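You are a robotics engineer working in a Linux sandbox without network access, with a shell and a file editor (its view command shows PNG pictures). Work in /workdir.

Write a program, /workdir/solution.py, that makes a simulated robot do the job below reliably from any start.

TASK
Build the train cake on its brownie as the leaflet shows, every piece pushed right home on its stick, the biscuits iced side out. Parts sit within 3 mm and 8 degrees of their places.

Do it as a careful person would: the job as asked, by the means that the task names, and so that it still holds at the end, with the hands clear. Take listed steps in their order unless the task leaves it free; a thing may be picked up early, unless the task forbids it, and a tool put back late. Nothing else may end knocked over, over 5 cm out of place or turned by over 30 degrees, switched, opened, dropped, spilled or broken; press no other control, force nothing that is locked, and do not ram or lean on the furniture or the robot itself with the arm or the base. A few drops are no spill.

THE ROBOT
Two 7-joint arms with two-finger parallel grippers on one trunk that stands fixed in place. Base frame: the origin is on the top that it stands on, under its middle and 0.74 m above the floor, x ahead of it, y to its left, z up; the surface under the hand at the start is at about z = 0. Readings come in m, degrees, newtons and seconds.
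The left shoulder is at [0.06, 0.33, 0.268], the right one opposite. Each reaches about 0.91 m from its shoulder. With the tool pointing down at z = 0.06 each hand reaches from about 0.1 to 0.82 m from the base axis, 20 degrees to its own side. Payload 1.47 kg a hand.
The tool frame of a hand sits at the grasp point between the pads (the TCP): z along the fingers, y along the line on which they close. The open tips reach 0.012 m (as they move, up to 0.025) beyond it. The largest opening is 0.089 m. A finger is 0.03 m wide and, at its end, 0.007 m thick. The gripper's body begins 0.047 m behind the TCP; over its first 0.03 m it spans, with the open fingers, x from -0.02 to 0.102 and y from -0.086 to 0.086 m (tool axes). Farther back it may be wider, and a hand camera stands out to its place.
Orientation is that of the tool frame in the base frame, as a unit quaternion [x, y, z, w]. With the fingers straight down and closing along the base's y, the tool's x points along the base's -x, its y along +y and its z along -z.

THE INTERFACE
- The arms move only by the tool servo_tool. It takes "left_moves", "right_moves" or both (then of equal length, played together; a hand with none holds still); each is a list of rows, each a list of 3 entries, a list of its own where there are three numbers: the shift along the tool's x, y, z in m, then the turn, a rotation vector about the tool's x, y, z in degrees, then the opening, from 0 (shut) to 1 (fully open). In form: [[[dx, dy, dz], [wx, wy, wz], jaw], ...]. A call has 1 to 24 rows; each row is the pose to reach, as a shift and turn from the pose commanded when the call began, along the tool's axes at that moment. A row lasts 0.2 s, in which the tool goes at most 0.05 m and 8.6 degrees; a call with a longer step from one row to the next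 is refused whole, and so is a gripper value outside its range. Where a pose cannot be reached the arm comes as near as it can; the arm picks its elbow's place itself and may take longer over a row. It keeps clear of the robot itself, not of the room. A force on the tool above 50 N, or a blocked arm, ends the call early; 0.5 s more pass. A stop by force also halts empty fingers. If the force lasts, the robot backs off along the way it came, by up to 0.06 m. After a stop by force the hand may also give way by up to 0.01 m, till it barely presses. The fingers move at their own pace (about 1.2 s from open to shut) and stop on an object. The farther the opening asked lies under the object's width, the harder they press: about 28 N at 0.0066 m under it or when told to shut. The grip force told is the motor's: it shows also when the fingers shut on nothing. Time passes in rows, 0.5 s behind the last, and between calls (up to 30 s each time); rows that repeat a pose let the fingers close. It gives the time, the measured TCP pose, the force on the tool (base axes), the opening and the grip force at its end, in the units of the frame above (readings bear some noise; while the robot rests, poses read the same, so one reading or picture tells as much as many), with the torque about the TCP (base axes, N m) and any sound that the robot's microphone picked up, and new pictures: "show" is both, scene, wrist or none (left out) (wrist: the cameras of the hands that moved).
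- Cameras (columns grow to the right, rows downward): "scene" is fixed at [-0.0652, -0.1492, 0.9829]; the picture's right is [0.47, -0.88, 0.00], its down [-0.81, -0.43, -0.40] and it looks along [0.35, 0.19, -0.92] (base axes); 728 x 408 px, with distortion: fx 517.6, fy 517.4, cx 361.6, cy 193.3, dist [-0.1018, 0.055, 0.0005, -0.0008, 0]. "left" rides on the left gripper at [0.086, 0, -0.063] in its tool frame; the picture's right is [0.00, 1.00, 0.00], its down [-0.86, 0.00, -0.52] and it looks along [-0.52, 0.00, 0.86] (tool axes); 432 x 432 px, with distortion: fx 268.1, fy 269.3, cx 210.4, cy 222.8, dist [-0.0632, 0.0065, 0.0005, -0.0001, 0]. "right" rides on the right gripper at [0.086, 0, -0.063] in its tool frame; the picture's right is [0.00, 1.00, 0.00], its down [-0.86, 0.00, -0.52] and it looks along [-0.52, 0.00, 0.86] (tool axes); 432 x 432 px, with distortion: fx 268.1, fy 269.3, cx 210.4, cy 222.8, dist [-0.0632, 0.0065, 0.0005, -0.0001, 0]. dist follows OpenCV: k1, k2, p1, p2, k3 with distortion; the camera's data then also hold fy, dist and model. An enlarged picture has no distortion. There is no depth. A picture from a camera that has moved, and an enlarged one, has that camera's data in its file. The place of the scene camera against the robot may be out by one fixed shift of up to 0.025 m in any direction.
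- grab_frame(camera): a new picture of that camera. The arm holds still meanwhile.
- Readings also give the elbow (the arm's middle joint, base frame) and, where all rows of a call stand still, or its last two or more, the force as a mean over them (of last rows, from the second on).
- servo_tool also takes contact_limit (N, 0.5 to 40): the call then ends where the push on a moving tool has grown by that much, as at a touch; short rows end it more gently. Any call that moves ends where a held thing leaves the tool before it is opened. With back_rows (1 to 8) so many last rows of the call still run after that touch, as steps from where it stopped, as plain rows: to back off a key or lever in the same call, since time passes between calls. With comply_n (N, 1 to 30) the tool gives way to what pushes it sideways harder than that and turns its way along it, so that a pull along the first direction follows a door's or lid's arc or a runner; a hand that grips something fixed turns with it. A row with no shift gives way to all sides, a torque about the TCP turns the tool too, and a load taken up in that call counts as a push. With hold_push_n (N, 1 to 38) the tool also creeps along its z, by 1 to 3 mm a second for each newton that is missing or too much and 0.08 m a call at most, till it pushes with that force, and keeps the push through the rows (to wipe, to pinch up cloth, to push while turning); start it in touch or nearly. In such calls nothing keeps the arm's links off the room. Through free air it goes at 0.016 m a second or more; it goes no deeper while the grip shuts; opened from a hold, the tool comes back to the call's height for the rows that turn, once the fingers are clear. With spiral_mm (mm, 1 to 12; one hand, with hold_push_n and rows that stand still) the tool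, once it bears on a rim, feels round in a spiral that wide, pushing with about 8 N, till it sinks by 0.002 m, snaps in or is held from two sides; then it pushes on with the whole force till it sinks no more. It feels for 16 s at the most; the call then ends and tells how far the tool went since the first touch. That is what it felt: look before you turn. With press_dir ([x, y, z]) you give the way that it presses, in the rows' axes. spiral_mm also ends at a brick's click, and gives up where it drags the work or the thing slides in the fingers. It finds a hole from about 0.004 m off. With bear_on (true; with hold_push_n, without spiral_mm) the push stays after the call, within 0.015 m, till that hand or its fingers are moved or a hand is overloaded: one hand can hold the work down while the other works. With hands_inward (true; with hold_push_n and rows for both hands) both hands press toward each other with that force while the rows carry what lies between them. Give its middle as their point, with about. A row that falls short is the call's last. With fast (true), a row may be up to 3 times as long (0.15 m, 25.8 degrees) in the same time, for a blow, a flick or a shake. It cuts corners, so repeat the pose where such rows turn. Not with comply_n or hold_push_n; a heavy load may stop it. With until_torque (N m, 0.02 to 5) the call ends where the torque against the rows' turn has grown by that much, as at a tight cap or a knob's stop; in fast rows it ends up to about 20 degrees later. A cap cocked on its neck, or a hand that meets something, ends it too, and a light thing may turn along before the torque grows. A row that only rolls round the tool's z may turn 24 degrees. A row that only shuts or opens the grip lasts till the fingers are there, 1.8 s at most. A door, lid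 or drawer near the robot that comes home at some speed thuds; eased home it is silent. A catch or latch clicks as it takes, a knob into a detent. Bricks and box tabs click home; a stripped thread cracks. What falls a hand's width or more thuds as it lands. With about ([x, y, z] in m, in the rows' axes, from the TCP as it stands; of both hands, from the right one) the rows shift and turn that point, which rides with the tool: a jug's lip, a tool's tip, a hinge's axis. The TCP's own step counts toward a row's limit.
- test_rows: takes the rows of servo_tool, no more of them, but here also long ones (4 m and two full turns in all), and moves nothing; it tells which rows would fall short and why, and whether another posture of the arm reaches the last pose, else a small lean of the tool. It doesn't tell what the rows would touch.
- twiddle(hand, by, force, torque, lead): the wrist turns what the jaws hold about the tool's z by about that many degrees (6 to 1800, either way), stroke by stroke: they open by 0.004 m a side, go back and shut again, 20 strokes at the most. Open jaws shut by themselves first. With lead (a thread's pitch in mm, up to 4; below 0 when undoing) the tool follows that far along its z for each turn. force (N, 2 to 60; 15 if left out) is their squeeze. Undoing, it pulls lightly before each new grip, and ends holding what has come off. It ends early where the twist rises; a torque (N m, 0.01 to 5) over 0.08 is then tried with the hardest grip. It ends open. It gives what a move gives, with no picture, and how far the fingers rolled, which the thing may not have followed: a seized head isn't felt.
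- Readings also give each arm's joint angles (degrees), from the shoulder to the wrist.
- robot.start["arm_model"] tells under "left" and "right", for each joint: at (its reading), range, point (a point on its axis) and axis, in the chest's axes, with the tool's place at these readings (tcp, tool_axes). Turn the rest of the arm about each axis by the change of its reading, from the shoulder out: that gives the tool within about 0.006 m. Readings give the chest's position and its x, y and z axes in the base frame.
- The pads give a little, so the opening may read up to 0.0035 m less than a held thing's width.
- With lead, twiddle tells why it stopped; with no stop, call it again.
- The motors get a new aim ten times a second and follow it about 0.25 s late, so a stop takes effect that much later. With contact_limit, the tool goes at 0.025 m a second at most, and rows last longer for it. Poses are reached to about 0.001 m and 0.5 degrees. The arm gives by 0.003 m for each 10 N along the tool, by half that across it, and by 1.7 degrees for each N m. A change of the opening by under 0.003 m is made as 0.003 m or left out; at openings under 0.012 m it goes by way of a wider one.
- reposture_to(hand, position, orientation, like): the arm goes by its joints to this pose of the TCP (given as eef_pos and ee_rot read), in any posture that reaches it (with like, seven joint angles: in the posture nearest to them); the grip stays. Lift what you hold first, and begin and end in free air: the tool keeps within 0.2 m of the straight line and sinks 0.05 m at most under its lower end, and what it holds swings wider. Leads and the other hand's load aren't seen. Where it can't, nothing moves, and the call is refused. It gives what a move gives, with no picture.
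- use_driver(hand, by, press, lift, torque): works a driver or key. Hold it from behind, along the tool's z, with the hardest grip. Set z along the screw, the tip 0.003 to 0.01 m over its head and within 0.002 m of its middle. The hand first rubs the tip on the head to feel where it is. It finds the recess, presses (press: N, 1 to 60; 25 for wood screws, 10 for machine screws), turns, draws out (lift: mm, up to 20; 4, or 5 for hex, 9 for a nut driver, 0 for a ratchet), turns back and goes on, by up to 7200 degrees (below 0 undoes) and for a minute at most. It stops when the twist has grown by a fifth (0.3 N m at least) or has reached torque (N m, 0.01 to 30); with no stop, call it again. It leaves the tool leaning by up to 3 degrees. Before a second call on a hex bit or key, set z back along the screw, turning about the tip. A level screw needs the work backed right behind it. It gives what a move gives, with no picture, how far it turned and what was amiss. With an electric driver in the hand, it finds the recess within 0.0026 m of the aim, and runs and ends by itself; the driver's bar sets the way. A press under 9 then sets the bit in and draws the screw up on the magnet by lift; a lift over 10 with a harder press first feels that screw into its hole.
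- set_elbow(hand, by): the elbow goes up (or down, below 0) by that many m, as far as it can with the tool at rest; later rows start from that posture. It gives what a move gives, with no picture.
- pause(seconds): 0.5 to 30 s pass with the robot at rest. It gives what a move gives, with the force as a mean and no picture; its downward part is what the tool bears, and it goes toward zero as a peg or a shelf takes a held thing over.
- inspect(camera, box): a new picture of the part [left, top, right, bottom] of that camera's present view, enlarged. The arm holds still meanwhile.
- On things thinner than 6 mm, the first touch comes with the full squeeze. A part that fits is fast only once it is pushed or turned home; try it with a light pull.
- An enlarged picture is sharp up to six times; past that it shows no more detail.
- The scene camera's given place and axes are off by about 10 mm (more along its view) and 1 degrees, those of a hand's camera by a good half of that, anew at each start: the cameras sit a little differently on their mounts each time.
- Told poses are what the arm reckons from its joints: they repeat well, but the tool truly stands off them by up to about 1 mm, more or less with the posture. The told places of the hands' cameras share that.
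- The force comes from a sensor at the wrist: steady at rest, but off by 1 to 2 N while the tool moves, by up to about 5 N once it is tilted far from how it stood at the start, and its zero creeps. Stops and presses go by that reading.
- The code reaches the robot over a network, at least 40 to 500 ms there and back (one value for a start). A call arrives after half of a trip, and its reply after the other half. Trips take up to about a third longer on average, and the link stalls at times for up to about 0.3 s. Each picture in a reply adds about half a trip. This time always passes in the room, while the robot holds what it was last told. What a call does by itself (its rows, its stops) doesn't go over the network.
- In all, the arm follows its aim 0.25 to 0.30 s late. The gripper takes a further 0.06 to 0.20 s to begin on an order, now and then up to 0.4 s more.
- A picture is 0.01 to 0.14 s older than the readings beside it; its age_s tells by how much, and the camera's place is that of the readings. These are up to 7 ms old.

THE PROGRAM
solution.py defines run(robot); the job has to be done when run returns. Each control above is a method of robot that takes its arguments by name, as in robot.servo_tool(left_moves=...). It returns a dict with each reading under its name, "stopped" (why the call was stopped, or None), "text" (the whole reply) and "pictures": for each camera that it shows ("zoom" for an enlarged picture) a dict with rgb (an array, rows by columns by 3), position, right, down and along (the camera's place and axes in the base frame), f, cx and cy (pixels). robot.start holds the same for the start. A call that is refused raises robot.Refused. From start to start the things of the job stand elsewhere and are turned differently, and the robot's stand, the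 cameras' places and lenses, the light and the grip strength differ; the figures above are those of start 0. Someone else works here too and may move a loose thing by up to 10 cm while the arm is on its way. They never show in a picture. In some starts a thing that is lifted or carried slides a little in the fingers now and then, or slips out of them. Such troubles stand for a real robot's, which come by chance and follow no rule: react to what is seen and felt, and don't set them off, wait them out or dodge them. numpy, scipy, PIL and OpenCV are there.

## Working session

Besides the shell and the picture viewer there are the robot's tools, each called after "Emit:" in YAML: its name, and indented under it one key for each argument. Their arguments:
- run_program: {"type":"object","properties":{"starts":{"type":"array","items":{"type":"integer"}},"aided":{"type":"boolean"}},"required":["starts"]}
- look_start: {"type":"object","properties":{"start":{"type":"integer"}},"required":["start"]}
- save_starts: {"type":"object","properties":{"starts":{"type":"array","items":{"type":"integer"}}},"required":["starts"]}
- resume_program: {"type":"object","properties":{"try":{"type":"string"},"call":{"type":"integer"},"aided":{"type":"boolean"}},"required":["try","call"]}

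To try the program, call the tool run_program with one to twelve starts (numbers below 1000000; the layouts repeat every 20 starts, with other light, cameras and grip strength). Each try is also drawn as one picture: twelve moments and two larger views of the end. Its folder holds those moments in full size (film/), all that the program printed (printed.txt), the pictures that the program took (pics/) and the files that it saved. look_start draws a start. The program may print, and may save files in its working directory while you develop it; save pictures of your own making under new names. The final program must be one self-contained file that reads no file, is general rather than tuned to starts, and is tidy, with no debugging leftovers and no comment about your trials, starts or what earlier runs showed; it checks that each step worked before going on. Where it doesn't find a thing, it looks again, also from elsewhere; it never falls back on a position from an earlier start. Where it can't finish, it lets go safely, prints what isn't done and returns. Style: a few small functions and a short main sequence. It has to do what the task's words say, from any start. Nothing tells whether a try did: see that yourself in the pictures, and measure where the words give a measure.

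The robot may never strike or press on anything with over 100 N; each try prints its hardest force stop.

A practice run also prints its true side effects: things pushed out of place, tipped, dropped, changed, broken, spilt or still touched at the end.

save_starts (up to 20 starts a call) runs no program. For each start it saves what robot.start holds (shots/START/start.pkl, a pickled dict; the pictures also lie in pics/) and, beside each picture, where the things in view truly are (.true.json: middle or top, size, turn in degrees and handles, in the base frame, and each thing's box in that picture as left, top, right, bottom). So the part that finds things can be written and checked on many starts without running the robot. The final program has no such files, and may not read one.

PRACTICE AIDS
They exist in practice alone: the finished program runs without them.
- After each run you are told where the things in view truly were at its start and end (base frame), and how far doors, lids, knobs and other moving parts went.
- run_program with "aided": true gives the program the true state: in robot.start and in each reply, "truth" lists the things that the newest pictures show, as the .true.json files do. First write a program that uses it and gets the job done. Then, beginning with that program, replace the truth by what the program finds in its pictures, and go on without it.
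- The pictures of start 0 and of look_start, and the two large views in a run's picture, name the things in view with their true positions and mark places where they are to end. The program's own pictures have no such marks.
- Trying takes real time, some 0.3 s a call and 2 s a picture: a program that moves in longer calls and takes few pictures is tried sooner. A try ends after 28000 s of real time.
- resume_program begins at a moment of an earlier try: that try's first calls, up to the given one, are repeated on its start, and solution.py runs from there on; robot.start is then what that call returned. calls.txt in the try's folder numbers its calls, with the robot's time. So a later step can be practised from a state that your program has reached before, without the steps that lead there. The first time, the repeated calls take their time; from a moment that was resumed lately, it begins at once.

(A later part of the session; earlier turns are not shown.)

```bash
cd /workdir && cat src/a_geometry.py src/c_vision.py
```

```text
"""Builds the train cake: finds each piece with the hand cameras, pushes it home on its stick and checks it."""
import collections
import contextlib
import functools
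import itertools

import cv2
import numpy as np
from scipy.spatial.transform import Rotation

MM = 0.001
FULL_OPENING = 0.0888
CAMERA = np.array([0.086, 0, -0.063])  # in the tool's frame
EX, EY, EZ = np.eye(3)


# ---------------------------------------------------------------- poses and solids

def unit(v):
    return v / np.maximum(np.linalg.norm(v, axis=-1, keepdims=True), 1e-12)


def across(axis):
    """Two unit vectors square to an axis and to each other."""
    u = unit(np.cross(axis, EZ if abs(axis[2]) < 0.9 else EX))
    return u, np.cross(axis, u)


def pose(position, axes=np.eye(3)):
    T = np.eye(4)
    T[:3, :3], T[:3, 3] = axes, position
    return T


def shift(*mm):
    return pose(np.ravel(mm) * MM)


def turn(axis, degrees):
    return pose(0, Rotation.from_rotvec(axis * np.radians(degrees)).as_matrix())


def lifted(T, height):
    return pose(EZ * height) @ T


def upright(T):
    """The pose set flat on the table."""
    return pose(T[:3, 3] * [1, 1, 0]) @ turn(EZ, np.degrees(np.arctan2(T[1, 0], T[0, 0])))


def apply(T, points):
    return points @ T[:3, :3].T + T[:3, 3]


def rotvec(axes):
    return Rotation.from_matrix(axes).as_rotvec()


def apart(A, B):
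    """How far two poses lie apart, in m and degrees."""
    cosine = (np.trace(A[:3, :3].T @ B[:3, :3]) - 1) / 2
    return np.linalg.norm(A[:3, 3] - B[:3, 3]), np.degrees(np.arccos(np.clip(cosine, -1, 1)))


def spaced(length, step):
    """Fractions that spread points evenly along a length."""
    n = max(2, round(length / step))
    return (np.arange(n)[:, None] + 0.5) / n


inv = np.linalg.inv


class Shape:
    """Painted boxes and cones, given in mm, with points along their edges. A smooth shape shows its outline only."""

    def __init__(self, step, smooth=False):
        self.step, self.smooth, self.boxes, self.cones, self.edges = step * MM, smooth, [], [], []
        self.low, self.high = np.full(3, np.inf), np.full(3, -np.inf)

    def grow(self, low, high):
        self.low, self.high = np.minimum(self.low, low), np.maximum(self.high, high)
        self.centre, self.radius = (self.low + self.high) / 2, np.linalg.norm(self.high - self.low) / 2

    def box(self, a, b, paint):
        low, high = np.minimum(a, b) * MM, np.maximum(a, b) * MM
        self.boxes.append((low, high, paint))
        self.grow(low, high)
        size = high - low
        for axis in np.flatnonzero(size > 2.1 * MM):
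            ends = [{0} if i == axis else {0, 1} if size[i] > 1.2 * MM else {0.5} for i in range(3)]
            t = spaced(size[axis], self.step)
            for corner in itertools.product(*ends):
                self.edges.append((low + (corner + t * np.eye(3)[axis]) * size, np.eye(3)[axis] + 0 * t))

    def lathe(self, origin, axis, profile, paint, rims=()):
        """A body of revolution from (height, radius) pairs; rims are the pairs that show as an edge."""
        origin, profile = np.array(origin) * MM, np.array(profile) * MM
        for (h0, r0), (h1, r1) in zip(profile, profile[1:]):
            self.cones.append((origin + h0 * axis, axis, h1 - h0, r0, r1, paint))
        for h, r in profile:
            self.grow(origin + h * axis - r * (1 - abs(axis)), origin + h * axis + r * (1 - abs(axis)))
        u, v = across(axis)
        for h, r in profile[list(rims)]:
            t = 2 * np.pi * spaced(max(2 * np.pi * r, 10 * self.step), self.step)
            self.edges.append((origin + h * axis + r * (np.cos(t) * u + np.sin(t) * v), np.cos(t) * v - np.sin(t) * u))

    def outline(self, eye):
        """Points and directions of all edges and of the cones' silhouettes, as seen from eye."""
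        edges = list(self.edges)
        for origin, axis, length, r0, r1, _ in self.cones:
            height = (eye - origin) @ axis
            out = eye - origin - height * axis
            c = (r0 + (r1 - r0) * height / length) / max(np.linalg.norm(out), 1e-9)
            if length > 1.4 * MM and abs(c) < 0.98:
                t = spaced(length, self.step)
                for sign in (1, -1):
                    side = c * unit(out) + sign * np.sqrt(1 - c * c) * np.cross(axis, unit(out))
                    run = length * axis + (r1 - r0) * side
                    edges.append((origin + r0 * side + t * run, unit(run) + 0 * t))
        return [np.concatenate(part) for part in zip(*edges)]

    def cast(self, eye, rays):
        """For each ray from eye: how many of its lengths away it first meets the shape, and the paint there."""
        depth, paints = np.full(len(rays), np.inf), np.full(len(rays), '', 'U8')

        def meet(t, hit, paint):
            hit = hit & (t > 0) & (t < depth)
            depth[hit], paints[hit] = t[hit], paint

        with np.errstate(all='ignore'):
            for low, high, paint in self.boxes:
                a, b = (low - eye)[:, None] / rays.T, (high - eye)[:, None] / rays.T
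                near, far = np.minimum(a, b), np.maximum(a, b)
                near = np.maximum(np.maximum(near[0], near[1]), near[2])
                meet(near, (near < far[0]) & (near < far[1]) & (near < far[2]), paint)
            squared = (rays * rays).sum(1)
            for origin, axis, length, r0, r1, paint in self.cones:
                eye_h, ray_h, slope = (eye - origin) @ axis, rays @ axis, (r1 - r0) / length
                out, eye_r = eye - origin - eye_h * axis, r0 + slope * eye_h
                a, b, c = squared - ray_h ** 2, rays @ out, out @ out
                A, B = a - (slope * ray_h) ** 2, b - eye_r * slope * ray_h
                t = (-B - np.sqrt(B * B - A * (c - eye_r ** 2))) / A
                meet(t, abs(eye_h + t * ray_h - length / 2) <= length / 2, paint)
                for h, r in ((0, r0), (length, r1)):
                    t = (h - eye_h) / ray_h
                    meet(t, (a * t + 2 * b) * t + c <= r * r, paint)
        return depth, paints

    def distance(self, points):
        """How far points lie outside the shape (below 0: inside). Mere markings are left out."""
        def outside(*beyond):
            return np.sqrt(sum(np.maximum(b, 0) ** 2 for b in beyond)) + np.minimum(np.maximum.reduce(beyond), 0)

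        found = [outside(*(abs(points - (low + high) / 2) - (high - low) / 2).T)
                 for low, high, _ in self.boxes if min(high - low) > 1.1 * MM]
        for origin, axis, length, r0, r1, _ in self.cones:
            if length > 1.1 * MM:
                h = (points - origin) @ axis
                r = np.sqrt(np.maximum(((points - origin) ** 2).sum(1) - h * h, 0))
                found.append(outside(abs(h - length / 2) - length / 2, r - np.interp(h, (0, length), (r0, r1))))
        return np.minimum.reduce(found)


# ---------------------------------------------------------------- seeing

# Hue, its half width, and the ranges of saturation and value.
PAINTS = {'white': (0, 190, -1, 0.1, 0.28, 9), 'dark': (0, 190, -1, 9, -1, 0.33), 'hole': (0, 190, -1, 9, -1, 0.33),
          'brown': (355, 33, 0.045, 9, -1, 0.68), 'blue': (215, 14, 0.14, 9, 0.1, 9), 'tan': (33, 7.5, 0.11, 9, 0.07, 9),
          'green': (128, 28, 0.14, 9, 0.08, 9), 'yellow': (54, 16, 0.12, 9, 0.2, 9), 'red': (0, 11, 0.17, 9, 0.15, 9),
          'pink': (338, 22, 0.06, 0.38, 0.42, 9), 'orange': (23.5, 6.5, 0.16, 9, 0.35, 9),
          'wafer': (34, 6, 0.2, 9, 0.07, 9), 'glass': (205, 25, 0.04, 0.45, 0.25, 9), 'pale': (0, 190, -1, 0.4, -1, 9)}


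def hues(tones):
    return cv2.cvtColor(np.maximum((tones / 16) ** 2 - 6, 0.5) / 255, cv2.COLOR_RGB2HSV)


def has_paint(hsv, paint):
    """How well colours agree with a paint, from 0 to 1."""
    hue, width, s0, s1, v0, v1 = PAINTS[paint]
    h, s, v = np.moveaxis(hsv, -1, 0)
    margins = [(width - abs((h - hue + 180) % 360 - 180)) / (2 + width / 4),
               (s - s0) * 16, (s1 - s) * 12, (v - v0) * 10, (v1 - v) * 10]
    return np.prod([np.clip(margin + 0.5, 0, 1) for margin in margins], axis=0)


def white_balance(picture):
    """Channel gains that make the commonest colour, that of the table and the boards, grey."""
    rgb = cv2.blur(picture['rgb'][:280], (5, 5)).reshape(-1, 3).astype(float) + 1
    shares = (rgb / rgb.mean(1, keepdims=True))[(rgb.mean(1) > 70) & (rgb.max(1) < 245)]
    return 1 / np.median(shares, axis=0)


def camera_pose(picture):
    axes = np.array([picture['right'], picture['down'], picture['along']]).T
    return pose(picture['position'], Rotation.from_matrix(axes).as_matrix())


def sample(image, uv):
    rows = uv.reshape(len(uv), -1, 2).astype(np.float32)
    found = cv2.remap(image, rows, None, cv2.INTER_LINEAR, borderMode=cv2.BORDER_REPLICATE)
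    return found.reshape(uv.shape[:-1] + image.shape[2:])


class View:
    """A picture of a hand camera, freed of distortion and colour cast, with the hand that stands in it."""

    def __init__(self, picture, eye, balance, hand):
        rgb, self.f, self.middle = picture['rgb'], picture['f'], np.array([picture['cx'], picture['cy']]) - 0.5
        if 'dist' in picture:
            K = np.array([[self.f, 0, self.middle[0]], [0, self.f, self.middle[1]], [0, 0, 1]])
            told = K + np.diag([0, picture['fy'] - self.f, 0])
            rgb = cv2.undistort(rgb, told, np.array(picture['dist']), None, K)
        self.tone = cv2.GaussianBlur(np.sqrt(rgb * balance + 6, dtype=np.float32) * 16, (0, 0), 0.7)
        self.told, self.hand, self.masks = camera_pose(picture), hand, {}
        self.T = self.told @ eye

    @property
    def eye(self):
        return self.T[:3, 3]

    def project(self, points):
        seen = apply(inv(self.T), points)
        return self.middle + self.f * seen[..., :2] / np.maximum(seen[..., 2:], MM)

    def painted(self, paint, uv):
        """How well the picture agrees with a paint at these pixels, from 0 to 1."""
        if paint not in self.masks:
            self.masks[paint] = (255 * has_paint(hues(self.tone), paint)).astype(np.uint8)
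        return sample(self.masks[paint], uv) / 255

    def frames(self, uv):
        return ((uv > 4) & (uv < np.array(self.tone.shape[1::-1]) - 5)).all(-1)

    def shows(self, points, others):
        """Which points lie in the picture, hidden neither by the hand nor by the other things."""
        shown = self.frames(self.project(points))
        for thing in [*self.hand, *others]:
            rays, toward = points - self.eye, thing.centre - self.eye
            near = shown & (toward @ toward - (unit(rays) @ toward) ** 2 < thing.shape.radius ** 2)
            if near.any():
                shown[near] = thing.cast(self.eye, rays[near])[0] > 0.995
        return shown


def visible_edges(thing, view, others):
    """The thing's edge points that a view shows, their directions, and the paints on either side."""
    points, tangents = thing.shape.outline(apply(inv(thing.T), view.eye))
    points, tangents = apply(thing.T, points), tangents @ thing.T[:3, :3].T
    sideways = np.cross(unit(points - view.eye), tangents)
    keep = view.shows(points, others) & (np.linalg.norm(sideways, axis=1) > 0.3)
    points, tangents, sideways = points[keep], tangents[keep], unit(sideways[keep]) * 0.4 * MM
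    (near, left), (far, right) = [thing.cast(view.eye, unit(points + s - view.eye)) for s in (-sideways, sideways)]
    keep = np.maximum(near, far) > np.linalg.norm(points - view.eye, axis=1) - 1.2 * MM
    keep &= (left != right) | (not thing.shape.smooth)
    return points[keep], tangents[keep], left[keep], right[keep]


def match_edges(view, points, tangents, left, right, reach):
    """Looks across each edge point for the step between its paints. Gives directions, offsets (px) and weights."""
    uv = view.project(points)
    along = unit(view.project(points + 1e-4 * tangents) - uv)
    normal = along[:, ::-1] * [-1, 1]
    span = max(2, reach * view.f / np.median(np.linalg.norm(points - view.eye, axis=1)))
    steps = np.arange(-int(2 * span) - 6, int(2 * span) + 7) / 2
    lines = uv[:, None] + steps[:, None] * normal[:, None]
    tones = sum(sample(view.tone, lines + k * along[:, None]) for k in (-1.5, 0, 1.5)) / 3
    hsv, agree = hues(tones), np.zeros((len(uv), len(steps) - 8))
    for paint in {*left, *right} - {''}:
        i = (left == paint) | (right == paint)
        mask, on_left, on_right = has_paint(hsv[i], paint), (left[i] == paint)[:, None], (right[i] == paint)[:, None]
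        before, after = mask[:, :-8], mask[:, 8:]
        agree[i] += (1 * on_left - on_right) * (before - after) + 0.3 * before * after * (on_left & on_right | (paint == 'pale'))
    agree = np.clip(agree, -0.12, 1) + 0.15
    slope = np.linalg.norm(tones[:, 4:-2] - tones[:, 2:-4], axis=2)
    a, b, c, steps = slope[:, :-2], slope[:, 1:-1], slope[:, 2:], steps[4:-4]
    merit = np.minimum(b, 25) * agree * ((b >= a) & (b > c)) * np.exp(-0.6 * (steps / span) ** 2)
    best = np.arange(len(uv)), merit.argmax(1)
    offset = steps[best[1]] + 0.25 * (a - c)[best] / np.minimum((a - 2 * b + c)[best], -1e-6)
    weight = np.clip((b[best] - 2) / 8, 0, 1) * (merit[best] > 0) * agree[best]
    return normal, np.where(weight > 0, offset, 0), weight


def edge_misses(thing, view, others, reach):
    """For each edge point: how it moves with the thing and with the camera, its miss (m), weight and agreement."""
    points, *edges = visible_edges(thing, view, others)
    if len(points) < 5:
        return np.zeros((0, 15))
    normal, offset, weight = match_edges(view, points, *edges, reach)
    seen = apply(inv(view.T), points)
    miss = offset * seen[:, 2] / view.f
    push = np.c_[normal, -(normal * seen[:, :2]).sum(1) / seen[:, 2]]
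    outward = push @ view.T[:3, :3].T
    agrees = (weight > 0.1) & ((abs(miss) < 0.6 * MM) | (abs(offset) < 0.7))
    return np.c_[outward, np.cross(points - thing.T[:3, 3], outward), -push, -np.cross(seen, push), miss, weight, agrees]


def fit(thing, views, others, doubt, reaches, axes=np.eye(3), calibrate=False):
    """Moves a thing till its edges lie on those in the views. Gives it and the share of edges that agree.

    doubt holds how far it may be off, in mm along and degrees about the axes; reaches, how far (mm) each round
    looks. With calibrate, the camera's place on its hand is fitted too, and the views are moved with it.
    """
    both, prior, T = np.kron(np.eye(2), axes), np.diag([1e3 if calibrate else 1e16] * 12), thing.T
    prior[:6, :6] = both @ np.diag((doubt * np.repeat([MM, np.pi / 180], 3)) ** -2.0) @ both.T
    for reach in np.array(reaches) * MM:
        table = np.vstack([np.zeros((0, 15))] + [edge_misses(thing.at(T), view, others, reach) for view in views])
        J, (miss, weight, agrees), x = table[:, :12], table[:, 12:].T, np.zeros(12)
        pull = prior @ np.r_[(thing.T - T)[:3, 3], rotvec(thing.T[:3, :3] @ inv(T[:3, :3])), np.zeros(6)]
        for width in np.array([1.5, 0.8, 0.5, 0.4, 0.4]) * reach:
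            trust = weight / (1 + ((miss - J @ x) / width) ** 2) ** 2 / max(0.5 * MM, reach / 3) ** 2
            x = np.linalg.solve(prior + J.T @ (J * trust[:, None]), pull + J.T @ (trust * miss))
        T = pose(T[:3, 3] + x[:3], Rotation.from_rotvec(x[3:6]).as_matrix() @ T[:3, :3])
        for view in views * calibrate:
            view.T = view.T @ pose(x[6:9], Rotation.from_rotvec(x[9:]).as_matrix())
    return thing.at(T), agrees.sum() / max(len(agrees), min(len(thing.points) / 4, 100))


def fan(view, thing, n):
    """A square of n by n rays from the camera that covers a thing."""
    grid, (u, v) = np.linspace(-1.15, 1.15, n) * thing.shape.radius, across(unit(thing.centre - view.eye))
    return (thing.centre - view.eye + grid[:, None, None] * u + grid[:, None] * v).reshape(-1, 3)


def right_way_round(thing, views, others):
    """How much better the colours suit a thing than the same thing flipped, where the two differ; from -1 to 1."""
    rival, votes = thing.at(thing.T @ thing.kind.flips[-1]), [0] * 8
    for view in views:
        rays = fan(view, thing, 120)
        (depth, paints), (_, rivals) = thing.cast(view.eye, rays), rival.cast(view.eye, rays)
        differ = np.flatnonzero((paints != rivals) & (paints != '') & (rivals != ''))
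        points = view.eye + rays[differ] * depth[differ, None]
        shown = view.shows(points, others)
        for pair in set(zip(paints[differ][shown], rivals[differ][shown])):
            uv = view.project(points[shown & (paints[differ] == pair[0]) & (rivals[differ] == pair[1])])
            votes.extend(view.painted(pair[0], uv) - view.painted(pair[1], uv))
    return np.mean(votes)


def likeness(thing, views, others, shifts=np.zeros((1, 3))):
    """How well the views' colours agree with the thing, from -1 to 1, for each shift of it."""
    n = 26 if len(shifts) > 1 else 64
    sums = np.zeros((4, len(shifts)))
    for view in views:
        rays = fan(view, thing, n)
        depth, paints = thing.cast(view.eye, rays)
        on = paints != ''
        near = cv2.dilate(on.reshape(n, n).astype(np.uint8), np.ones((n // 7 | 1,) * 2)).ravel() > 0
        points = view.eye + rays * np.where(on, depth, 1)[:, None]
        shown = near & view.shows(points, others)
        moved = view.project(thing.centre + shifts) - view.project(thing.centre)
        for paint in set(paints[shown]) - {'hole', 'pale'}:
            uv = view.project(points[shown & (paints == paint)]) + moved[:, None]
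            weight = view.frames(uv) * (np.mean(paints[on] == paint) ** -0.35 if paint else 1) / n ** 2
            row = 0 if paint else 2
            sums[row] += (weight * view.painted(paint or thing.kind.paint, uv)).sum(1)
            sums[row + 1] += weight.sum(1)
    return sums[0] / (sums[1] + 0.06) - 0.7 * sums[2] / (sums[3] + 0.01)


def refine(guess, views, others):
    """Fits a resting thing from a rough guess, both ways round. Gives the better and its merit, from 0 to 1."""
    reaches = np.clip(0.45 * min(guess.shape.high - guess.shape.low) / MM, 4, 12) * np.array([1, 1, 0.7, 0.5, 0.3])
    reaches = np.r_[reaches, 1.2, 0.7]
    finds = [fit(guess.at(guess.T @ flip), views, others, (8, 8, 3, 4, 4, 15), reaches) for flip in guess.kind.flips]
    finds = [(thing, np.sqrt(quality * max(0, likeness(thing, views, others)[0]))) for thing, quality in finds]
    finds.sort(key=lambda find: -find[1])
    if len(views) < 5 and finds[0][1] > .3: note('      flips', *[f[1] for f in finds], right_way_round(finds[0][0], views, others))
    close = len(finds) > 1 and finds[1][1] > 0.8 * finds[0][1]
    return finds[1 if close and right_way_round(finds[0][0], views, others) < 0 else 0]


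def seeds(kind, rest, views, others, middle, span):
    """The places, within span of the middle, where the views agree best on the kind's paint."""
    centre = apply(rest, kind.heart)
    step = kind.shape.radius / 6
    x, y = np.meshgrid(*[np.arange(m - s, m + s, step) for m, s in zip(middle, span)])
    points = np.c_[x.ravel(), y.ravel(), np.full(x.size, centre[2])]
    painted, seen = np.zeros((2, x.size))
    for view in views:
        uv = view.project(points.reshape(x.shape + (3,)))
        shown = view.shows(points, [])
        painted, seen = painted + shown * view.painted(kind.paint, uv).ravel(), seen + shown
    share = painted / (seen + 0.7)
    for thing in others:
        share[share > 0.1] *= thing.distance(points[share > 0.1]) > 3 * MM
    share = cv2.GaussianBlur(share.reshape(x.shape), (0, 0), 2.2)
    peaks = np.flatnonzero((share == cv2.dilate(share, np.ones((7, 7)))) & (share > 0.08))
    return points[peaks[np.argsort(-share.flat[peaks])[:12]]]


def facing(views, point, count):
    """The views that show a point best."""
    framing = [view for view in views if view.shows(point[None], [])[0]]
    return sorted(framing, key=lambda view: np.linalg.norm(view.eye - point))[:count]


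def likeliest(guess, views, yaws, step):
    """The turn and shift of a guess that suits the views' colours best, and its likeness."""
    shifts, tries = np.array(list(itertools.product(range(-4, 5), range(-4, 5), [0]))) * step, []
    for yaw in yaws:
        turned = guess.at(pose(guess.heart) @ turn(EZ, yaw) @ pose(-guess.heart) @ guess.T)
        likes = likeness(turned, views, [], shifts)
        tries.append((turned.at(pose(shifts[likes.argmax()]) @ turned.T), likes.max()))
    return max(tries, key=lambda guess: guess[1])


def search(kind, views, others, middle=(0.38, 0), span=(0.28, 0.58), enough=0.53):
    """Looks for a kind of thing in its ways of resting, till a find has enough merit. Gives the best and its merit.

    A later, less usual way of resting has to suit the views clearly better than an earlier one.
    """
    best = None, 0
    for rest in kind.rests:
        rival = 1.12 * best[1]
        guesses, yaws = [], range(0, 360, 360 if kind.round and abs(rest[2, 2]) > 0.99 else 20)
        for seed in seeds(kind, rest, views, others, middle, span):
            guess, near = Thing(kind.shape, pose(seed - apply(rest, kind.heart)) @ rest, kind), facing(views, seed, 5)
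            guess, _ = likeliest(guess, near, yaws, kind.shape.radius / 7)
            guesses.append(likeliest(guess, near, (-10, -5, 0, 5, 10), kind.shape.radius / 25))
        guesses = [guess for guess, like in sorted(guesses, key=lambda guess: -guess[1])
                   if like > 0.2 and not guess.overlaps(others)]
        for guess in guesses[:4]:
            thing, merit = refine(guess, facing(views, guess.centre, 8), others)
            merit *= np.interp(abs(thing.heart - guess.heart)[2] / MM, (6, 14), (1, 0.7))
            if merit > max(best[1], rival) and not thing.overlaps(others):
                best = thing, merit
        if best[1] > enough:
            break
    return best


def search_brownie(views, others):
    """Looks for the brownie by the outline of its blue track. Gives the best find and its merit."""
    corner, step, finds = np.array([0.05, -0.5, 0.012]), 2 * MM, [(None, 0)]
    points = corner + step * np.stack(np.meshgrid(range(300), range(500), [0]), -1)[:, :, 0]
    for view in views:
        uv = view.project(points)
        blue = (view.painted('blue', uv) * view.frames(uv) > 0.5).astype(np.uint8)
        blue = cv2.morphologyEx(blue, cv2.MORPH_CLOSE, np.ones((9, 9)))
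        for contour in cv2.findContours(blue, cv2.RETR_EXTERNAL, cv2.CHAIN_APPROX_SIMPLE)[0]:
            middle, sides, angle = cv2.minAreaRect(contour)
            if abs(np.sort(sides) * step - (0.149, 0.238)).max() < 0.03:
                T = pose(np.r_[corner[:2] + np.array(middle) * step, 0]) @ turn(EZ, angle + 90 * np.argmax(sides))
                finds.append(refine(Thing(CHASSIS.shape, T, CHASSIS), views, others))
    return max(finds, key=lambda find: find[1])


def find_board(wheel, views, others):
    """The board in whose holder a large wheel stands."""
    x, y, _ = -wheel.T[:3, 2]
    T = pose(wheel.T[:3, 3] * [1, 1, 0]) @ turn(EZ, np.degrees(np.arctan2(y, x))) @ shift(80, 0, 0)
    views = facing(views, T[:3, 3], 8)
    finds = [fit(Thing(board_shape(side), T), views, others, (5, 5, 1, 0.3, 0.3, 4), (8, 6, 4, 3, 2, 1)) for side in (1, -1)]
    board, quality = max(finds, key=lambda find: find[1])
    return board.at(upright(board.T)), quality
```

```bash
cd /workdir && cat src/e_scene.py src/f_plan.py debug.py
```

```text
# ---------------------------------------------------------------- what stands where

SURE, CLEAR = 0.42, 0.6  # the merits from which a find is believed, and from which no better one is looked for


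def clearance(poses, bulk, things, enough=0.03, fatal=0):
    """How near (m, between fatal and enough) the bulk comes to the table and the things at these tool poses."""
    poses, (points, margins) = np.array(poses), bulk
    points = (points @ poses[:, :3, :3].transpose(0, 2, 1) + poses[:, None, :3, 3]).reshape(-1, 3)
    margins = np.tile(margins, len(poses))
    least, squares = min(enough, (points[:, 2] - margins).min()), (points * points).sum(1)
    for thing in things:
        shape, centre = thing.shape, thing.centre
        near = np.flatnonzero(squares - 2 * points @ centre + centre @ centre < (shape.radius + margins + least) ** 2)
        local = apply(inv(thing.T), points[near])
        inside = (abs(local - shape.centre) - (shape.high - shape.low) / 2).max(1) < margins[near] + least
        if least > fatal and inside.any():
            least = min(least, (shape.distance(local[inside]) - margins[near[inside]]).min())
    return least


class Scene:
    """The two arms and all things on the table. The train is the brownie, followed by the pieces on it."""

    def __init__(self, robot):
        self.arms = [Arm(robot, 'left'), Arm(robot, 'right')]
        self.fixed, self.loose, self.train = [Thing(stand_shape(), LEVEL)], [], []

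    def others(self, *but):
        but += tuple(arm.load for arm in self.arms)
        return [thing for thing in self.train + self.loose + self.fixed if thing not in but]

    def holder(self, piece):
        return next((arm for arm in self.arms if arm.load is piece), None)

    def put(self, thing, T):
        """Notes a thing's place; the brownie takes its pieces along."""
        for piece in self.train[1:] if thing.kind is CHASSIS else []:
            piece.T = T @ inv(thing.T) @ piece.T
        thing.T = T

    def way(self, arm, T):
        """A way for the hand to a pose, high enough to pass over everything."""
        bulk = arm.bulk()
        for height in (0.19, 0.22, 0.25, 0.28, 0.31, 0.34, 0.37):
            way = arm.route(arm.aim, T, height)
            lowest = min(apply(pose_, bulk[0])[:, 2].min() for pose_ in way[:-1])
            if lowest > 0.168 and clearance(way[1:-2], bulk, self.fixed[1:]) > 0.02:
                break
        return way

    def make_room(self, arm=None):
        """Parks all other arms."""
        for other in self.arms:
            if other is not arm and apart(other.aim, other.parking)[0] > 0.05:
                other.move(*self.way(other, other.parking))

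    def rise(self, arm):
        """Lifts a hand over everything, slanting outward if the robot's own body is in the way."""
        for x, y in ((0, 0), (70, 0), (0, 70 * arm.sign), (70, 70 * arm.sign)):
            T = shift(x, y, max(0, 200 - arm.aim[2, 3] / MM)) @ arm.aim
            clear = x == y == 0 or clearance(between(arm.aim, T, 0.02), arm.bulk(), self.others()) > 0
            if clear and arm.reaches([T]):
                return arm.move(T)

    def reaches(self, arm, *poses):
        self.make_room(arm)
        if arm.reaches(self.way(arm, poses[0]) + list(poses[1:])):
            return True
        arm.refused.append(poses[-1])
        return False

    def travel(self, arm, T):
        self.make_room(arm)
        arm.move(*self.way(arm, T))

    def glance(self, arm, target, azimuth, tilt, distance):
        """A view of the target from as near to that viewpoint as the arm gets."""
        with contextlib.suppress(Trouble):
            self.travel(arm, arm.viewpoint(np.array(target), arm.sign * azimuth, tilt, distance))
        return arm.look()

    def circle(self, target, distance, count, thing=None):
        """Brings a hand to a few viewpoints round the target, well apart, and yields its arm at each."""
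        arms = [arm for arm in self.arms if arm.load] or sorted(self.arms, key=lambda arm: -arm.sign * target[1])
        taken, others = [], self.others(thing) if thing else []
        for arm in arms:
            poses = np.array([arm.viewpoint(target, azimuth, tilt, distance)
                              for azimuth in range(0, 360, 20) for tilt in (18, 0)])
            for strain, T in sorted(zip(arm.strain(poses) + [0, 3] * 18, poses), key=lambda option: option[0]):
                eye = (T @ arm.mount)[:3, 3]
                ray = (target - eye)[None]
                if (len(taken) < count and strain < np.inf and all(unit(ray) @ other < 0.72 for other in taken)
                        and all(other.cast(eye, ray)[0] > 0.93 for other in others)
                        and clearance([T, lifted(T, 0.05)], arm.bulk(), self.others()) > 0.02 and self.reaches(arm, T)):
                    taken.append(unit(ray)[0])
                    self.travel(arm, T)
                    yield arm
            if len(taken) > 1:
                break

    def sweep(self):
        """Views of the whole table."""
        return [arm.look() for y in (0.42, 0.15, -0.15, -0.42) for x in (0.24, 0.45)
                for arm in self.circle(np.array([x, y, 0.02]), 0.37, 2)]

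    def calibrate(self, arm):
        """Finds the brownie, and from several views of it how the camera truly sits on the hand."""
        for y in (0, 0.08, -0.08, 0.18, -0.18, 0):
            views = [self.glance(arm, [0.29, y, 0], 0, 5, 0.4)]
            brownie, merit = search_brownie(views, [])
            if merit < SURE:
                continue
            target = brownie.centre * [1, 1, 0.4]
            views += [self.glance(arm, target, *angles, 0.32) for angles in ((-100, 5), (-45, -35), (10, 20), (75, 5))]
            brownie, _ = fit(brownie, views, [], (20, 20, 2, 0.5, 0.5, 10), (10, 8, 6, 4, 3), calibrate=True)
            brownie = brownie.at(upright(refine(brownie, views, [])[0].T))
            brownie, quality = fit(brownie, views, [], (20, 20, 2, 0.5, 0.5, 10), (3, 2, 1.5, 1, 0.7), calibrate=True)
            note('calibrated', arm.side, quality, brownie, (inv(views[0].told) @ views[0].T)[:3, 3] * 1e3)
            if quality > 0.5:
                arm.eye, self.train = inv(views[0].told) @ views[0].T, [brownie]
                return views
        raise Trouble('the brownie is not to be seen')

    def survey(self, kinds):
        """Finds the brownie, the leaflet, the boards and all pieces."""
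        views = []
        for arm in self.arms:
            views += self.calibrate(arm)
            views += [self.glance(arm, [x, arm.sign * y, 0], azimuth, 14, 0.37) for x, y, azimuth in
                      ((0.27, 0.19, 0), (0.38, 0.29, -90), (0.33, 0.36, -15), (0.38, 0.27, 80))]
        leaflet, merit = search(LEAFLET, views, self.others())
        if merit < 0.33:
            views += [self.glance(self.arms[1], [0.48, y, 0.05], -20, -45, 0.4) for y in (0, -0.2)]
            leaflet, merit = search(LEAFLET, views, self.others())
        if merit > 0.33:
            sheet = Thing(leaflet_shape(), leaflet.T)
            self.fixed.append(fit(sheet, views, self.others(), (10, 10, 2, 1, 1, 5), (12, 8, 5, 3, 2, 1))[0])
        note('leaflet', merit, leaflet)
        swept = False
        for kind in sorted(kinds, key=PLAINEST_FIRST.index):
            piece, merit = search(kind, views, self.others())
            if merit < SURE and not swept:
                views, swept = views + self.sweep(), True
                piece, merit = search(kind, views, self.others())
            note('found', kind.name, merit, piece)
            if piece is None:
                raise Trouble(f'no {kind.name} is to be seen')
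            if kind is LARGE:
                board, quality = find_board(piece, views, self.others() + [piece])
                self.fixed += [board] * int(quality > 0.25)
                note('board', quality, board)
            self.loose.append(piece)

    def recheck(self, thing, views):
        """Corrects a thing's place from the views; tells whether it is there."""
        others = self.others(thing)
        found, merit = refine(thing, views, others)
        if merit < CLEAR and thing.kind is not CHASSIS:
            found, merit = max((found, merit), search(thing.kind, views, others, thing.heart[:2], (0.04, 0.04), CLEAR),
                               key=lambda find: find[1])
        note('  recheck', thing.kind.name, merit, found, thing)
        if merit > SURE and not found.overlaps([other for other in self.loose if other is not thing]) and (
                thing.kind is not BOILER or right_way_round(found, views, others) > 0.15):
            self.put(thing, found.T)
            return True
        return False

    def locate(self, thing):
        """Looks at a thing from nearby. If it is gone, looks round its last place, then over the whole table.

        Returns wide views of its surroundings.
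        """
        phantoms, brownie = [], thing.kind is CHASSIS
        for attempt in range(4):
            pairs = [(arm.look(), arm.look(thing)) for arm in self.circle(thing.centre, 0.33 if brownie else 0.25, 2 + attempt // 2, thing)]
            if self.recheck(thing, [close for _, close in pairs]):
                return [wide for wide, _ in pairs]
            phantoms += [thing.at(thing.T)] * (attempt > 0)
            others, middle = self.others(thing, *self.train * brownie) + phantoms, thing.centre
            views = self.sweep() if attempt == 1 else [arm.look() for arm in self.circle(middle, 0.38, 3)]
            found, merit = (search_brownie(views, others) if brownie else search(thing.kind, views, others)
                            if attempt == 1 else search(thing.kind, views, others, middle[:2], (0.18, 0.18)))
            note('  search', thing.kind.name, merit, found)
            if merit > 0.3:
                self.put(thing, found.T)
        raise Trouble(f'the {thing.kind.name} is not to be seen')

    def confirm(self, thing, view):
        """A thing's place, slightly corrected from one view. Raises Moved if it should show there and doesn't."""
        others = self.others(thing)
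        shown = view.shows(thing.points, others)
        if shown.mean() < 0.4 and shown.sum() < 300:
            return thing.T
        found, quality = fit(thing, [view], others, (1.5, 1.5, 1, 1.5, 1.5, 2), (4, 3, 2, 1.2, 0.7))
        note('  confirm', thing.kind.name, quality, found, thing)
        if quality < 0.3 or apart(found.T, thing.T)[0] > 5 * MM:
            dump(view, [found], others)
            raise Moved(f'the {thing.kind.name} has been moved')
        return found.T

    def locate_with_neighbours(self, piece):
        """Locates a piece, and any thing that should show near it but has been moved."""
        views = self.locate(piece)
        for thing in self.train[:1] + self.loose:
            view = max(views, key=lambda view: view.shows(thing.points[::7], self.others(thing)).mean())
            try:
                if np.linalg.norm(thing.centre - piece.centre) < thing.shape.radius + 0.2:
                    self.confirm(thing, view)
            except Moved:
                self.locate(thing)


# ---------------------------------------------------------------- choosing how to hold a piece

Plan = collections.namedtuple('Plan', 'arm grasp places')


class Stop:
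    """Where a piece is taken or left: poses that are equally good, and the straight way out along an axis.

    The fingers open there by gap (mm), and may reach under the piece by so many mm. A piece that is in the hand
    already has its grasp, and is allowed some slack.
    """

    def __init__(self, scene, piece, places, gap, under, axis=EZ, travel=0):
        holder = scene.holder(piece)
        self.arms, self.slack = ([holder], 2 * MM) if holder else (scene.arms, 0)
        self.grasps = [Grasp(inv(holder.held), holder.width, 0)] if holder else piece.kind.grasps
        self.piece, self.places, self.obstacles = piece, np.array(places), scene.others(piece)
        self.gap, self.axis, self.travel = gap * MM, axis, travel * MM
        self.poses = self.places @ np.array([grasp.T for grasp in self.grasps])[:, None]
        self.crowds = np.full(self.poses.shape[:2], -1.0)
        floors = (self.places[:, 2, :3] @ piece.at(LEVEL).points.T).min(1) - under * MM + self.places[:, 2, 3]
        tips = np.array([[[x, y * grasp.width / MM, finger_reach(grasp.width / MM)] for x in (-15, 15) for y in (-0.5, 0.5)]
                         for grasp in self.grasps]) * MM
        lowest = np.einsum('gpi,gti->gpt', self.poses[..., 2, :3], tips).min(2) + self.poses[..., 2, 3]
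        self.crowds[lowest < floors - self.slack] = np.inf

    def path(self, T):
        """The tool's poses: clear of the stick with the piece, clear of the piece without it, and at the place."""
        return pose(self.axis * (self.travel + 5 * MM)) @ T, T @ shift(0, 0, -45), T

    def crowding(self, g, p):
        """A cost for how near the hand comes to other things on its ways in and out; infinite if it touches."""
        out, back, T = self.path(self.poses[g, p])
        width = self.grasps[g].width
        empty, shut = hand_points(width + self.gap), hand_points(width - 2 * MM * self.piece.kind.soft)
        sliding = [T @ shift(0, 0, -mm) for mm in (9, 18, 30)]
        if not self.slack and clearance([T] + sliding, empty, [self.piece.at(self.places[p])], enough=MM) <= 0:
            return np.inf
        least = np.inf
        for bulk, poses in ((empty, [T]), (shut, [T]), (empty, sliding + [lifted(back, h) for h in (0, 0.04, 0.1)]),
                            (shut, [lifted(out, h) for h in (0, 0.012, 0.03, 0.06, 0.11)])):
            least = min(least, clearance(poses, bulk, self.obstacles, enough=8 * MM, fatal=-self.slack))
            if least < -self.slack:
                return np.inf
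        return 3 * np.exp(-least / (1.5 * MM)) + 8 * self.blind(T, self.places[p])

    def blind(self, T, place):
        """Whether other things hide from the camera the hole that a piece's own stick goes into."""
        eye, hole = apply(T, CAMERA), apply(place, self.travel * EZ + np.array([[15, 0, -16], [-15, 0, -16]]) * MM)
        return self.piece.kind.pegged and self.travel > 0 and any(
            thing.cast(eye, hole - eye)[0].min() < 1 for thing in self.obstacles)


def choose(scene, *stops):
    """The easiest arm and grasp that serve at all stops, with the piece's place at each; None if there is none."""
    arms, grasps_ = stops[0].arms, stops[0].grasps
    base, reached, strains = np.array([grasp.cost for grasp in grasps_]), set(), None
    for _ in range(7000):
        strains = strains or [np.array([arm.strain(stop.poses) for arm in arms]) for stop in stops]
        costs = [strain + np.maximum(stop.crowds, 0) for strain, stop in zip(strains, stops)]
        totals = base + sum(cost.min(2) for cost in costs)
        a, g = np.unravel_index(totals.argmin(), totals.shape)
        if totals[a, g] == np.inf:
            break
        picks = [(stop, cost[a, g].argmin()) for stop, cost in zip(stops, costs)]
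        unseen = [(stop, p) for stop, p in picks if stop.crowds[g, p] < 0]
        untried = [(stop, p) for stop, p in picks if (a, g, stop, p) not in reached]
        if unseen:
            stop, p = unseen[-1]
            stop.crowds[g, p] = stop.crowding(g, p)
        elif untried:
            stop, p = untried[-1]
            out, back, T = stop.path(stop.poses[g, p])
            if scene.reaches(arms[a], lifted(out, 0.03), out, back, T):
                reached.add((a, g, stop, p))
            else:
                note('  refused', arms[a].side, T)
                strains = None
        else:
            note('plan', arms[a].side, totals[a, g], 'grasp', base[g], 'strain', [s[a, g, p] for s, (_, p) in zip(strains, picks)],
                 'crowd', [stop.crowds[g, p] for stop, p in picks], 'checks', _, *[stop.poses[g, p] for stop, p in picks])
            return Plan(arms[a], grasps_[g], [stop.places[p] for stop, p in picks])
    note('no plan', len(stops), _)
    return None


def taking(scene, piece):
    return Stop(scene, piece, piece.kind.alike(piece.T), 11, 0)


def seating(scene, piece, step, short=0):
    """The piece on its stick, so many mm short of its seat."""
    seat = step.base(scene).T @ step.seat @ shift(0, 0, short)
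    return Stop(scene, piece, piece.kind.alike(seat), 6, 30, seat[:3, 2], step.travel - short)


def roomy_spots(scene, piece):
    """Three new level spots for a piece, on the boards or the bare table, with much room round them."""
    def room(free):
        return cv2.distanceTransform(np.pad(free, 1).astype(np.uint8), cv2.DIST_L2, 5)[1:-1, 1:-1] * step

    step, eye, spots = 5 * MM, np.array([0.35, 0, 50]), [piece.centre]
    floor = np.stack(np.meshgrid(np.arange(0.2, 0.56, step), np.arange(-0.52, 0.52, step), [0]), -1)[:, :, 0]
    depths = [thing.cast(eye, floor.reshape(-1, 3) - eye)[0] for thing in scene.others(piece)]
    heights = np.maximum(1 - np.min(depths, axis=0), 0).reshape(floor.shape[:2]) * eye[2]
    floor[..., 2] = (heights > 4 * MM) * 8 * MM
    level = np.maximum(room(heights < 4 * MM), room(abs(heights - 8 * MM) < 3 * MM)) > piece.shape.radius
    clear = np.minimum(room(heights < 11 * MM), 0.08)
    lane = np.where(floor[..., 1] > 0, np.roll(clear, -20, 0), np.roll(clear, 20, 0))  # for a hand that leans outward
    merit = level * (clear + piece.kind.pegged * np.minimum(lane, clear)) - 0.06 * np.linalg.norm(floor - piece.centre, axis=2)
    for _ in range(3):
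        merit[np.linalg.norm(floor - spots[-1], axis=2) < 0.05] = -1
        spots.append(floor.reshape(-1, 3)[merit.argmax()])
    return spots[1:]


def laying(scene, piece, rest, yaws):
    """The piece just above a roomy spot, to rest there in that way, at one of the yaws (90 is outward)."""
    rest = pose([0, 0, 6 * MM - piece.at(rest).points[:, 2].min()] - piece.at(rest).centre * [1, 1, 0]) @ rest
    places = [T for spot in roomy_spots(scene, piece) for yaw in yaws
              for T in piece.kind.alike(pose(spot) @ turn(EZ, np.sign(spot[1] + 1e-9) * yaw) @ rest, 180)]
    return Stop(scene, piece, places, 6, 6)


def choose_laying(scene, piece, *before):
    """A plan that ends with the piece laid down: in its usual way and with its top outward, if it can be."""
    ways = itertools.product(piece.kind.rests, ([90], [60, 120], [-90, -60, -120]))
    return next(filter(None, (choose(scene, *before, laying(scene, piece, *way)) for way in ways)), None)




# ---------------------------------------------------------------- development only
import time as _time, pickle as _pickle
_D = {}
_N = [0]; _T0 = _time.time(); _LOG = open('log.txt', 'w')


def _fmt(x, previous):
    if isinstance(x, Thing):
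        if isinstance(previous, Thing):
            return 'd' + _fmt(pose((previous.T - x.T)[:3, 3], previous.T[:3, :3] @ inv(x.T[:3, :3])), None)
        return '@' + _fmt(x.centre * 1e3, None)
    if isinstance(x, np.ndarray) and x.shape == (4, 4):
        if x[2, 2] < -0.2:
            return '<%s az %.0f lean %.0f to %.0f>' % (_fmt(x[:3, 3] * 1e3, None), np.degrees(np.arctan2(x[1, 0], x[0, 0])), np.degrees(np.arccos(min(1, -x[2, 2]))), np.degrees(np.arctan2(-x[1, 2], -x[0, 2])))
        return '<%s %s>' % (_fmt(x[:3, 3] * 1e3, None), _fmt(np.degrees(rotvec(x[:3, :3])), None))
    if isinstance(x, (np.ndarray, list)) and np.ndim(x): return '[' + ' '.join('%.1f' % v for v in x) + ']'
    if isinstance(x, (float, np.floating, np.ndarray)): return '%.2f' % x
    return str(x)


def note(*items, level=1):
    print('%4.0f' % (_time.time() - _T0), *[_fmt(x, p) for x, p in zip(items, (None,) + items)], file=_LOG, flush=True)


def dump(view, things, others=()):
    im = np.clip((view.tone / 16) ** 2 - 6, 0, 255).astype(np.uint8).copy()
    for t in things:
        for u, v in view.project(visible_edges(t, view, others)[0]):
            cv2.circle(im, (int(u * 16), int(v * 16)), 12, (0, 255, 255), -1, cv2.LINE_AA, 4)
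    _N[0] += 1
    tag = lambda t: (t.kind.name if t.kind else None, t.T)
    _D[_N[0]] = dict(told=view.told, T=view.T, f=view.f, hand=(view.hand[0].T, view.hand[0].shape.boxes[0][0][1] * 2), load=[tag(t) for t in view.hand[1:]], things=[tag(t) for t in things], others=[tag(t) for t in others], eye=inv(view.told) @ view.T, balance=view.balance)
    _pickle.dump(_D, open('dumps.pkl', 'wb'))
    cv2.imwrite('d%03d.jpg' % _N[0], im[..., ::-1]); print('     (d%03d)' % _N[0], file=_LOG)
cv2.setNumThreads(1)
try:
    import threadpoolctl; threadpoolctl.threadpool_limits(1)
except Exception as _e:
    import os as _os; print('threads', _os.environ.get('OMP_NUM_THREADS'), _os.environ.get('OPENBLAS_NUM_THREADS'), file=_LOG)

_init = View.__init__
def _init2(self, picture, eye, balance, hand):
    _init(self, picture, eye, balance, hand); self.balance = balance
View.__init__ = _init2

_run = run
def run(robot):
    try:
        _run(robot)
    except Exception:
        import traceback; print(traceback.format_exc(), file=_LOG, flush=True); print('CRASH, see log')
```

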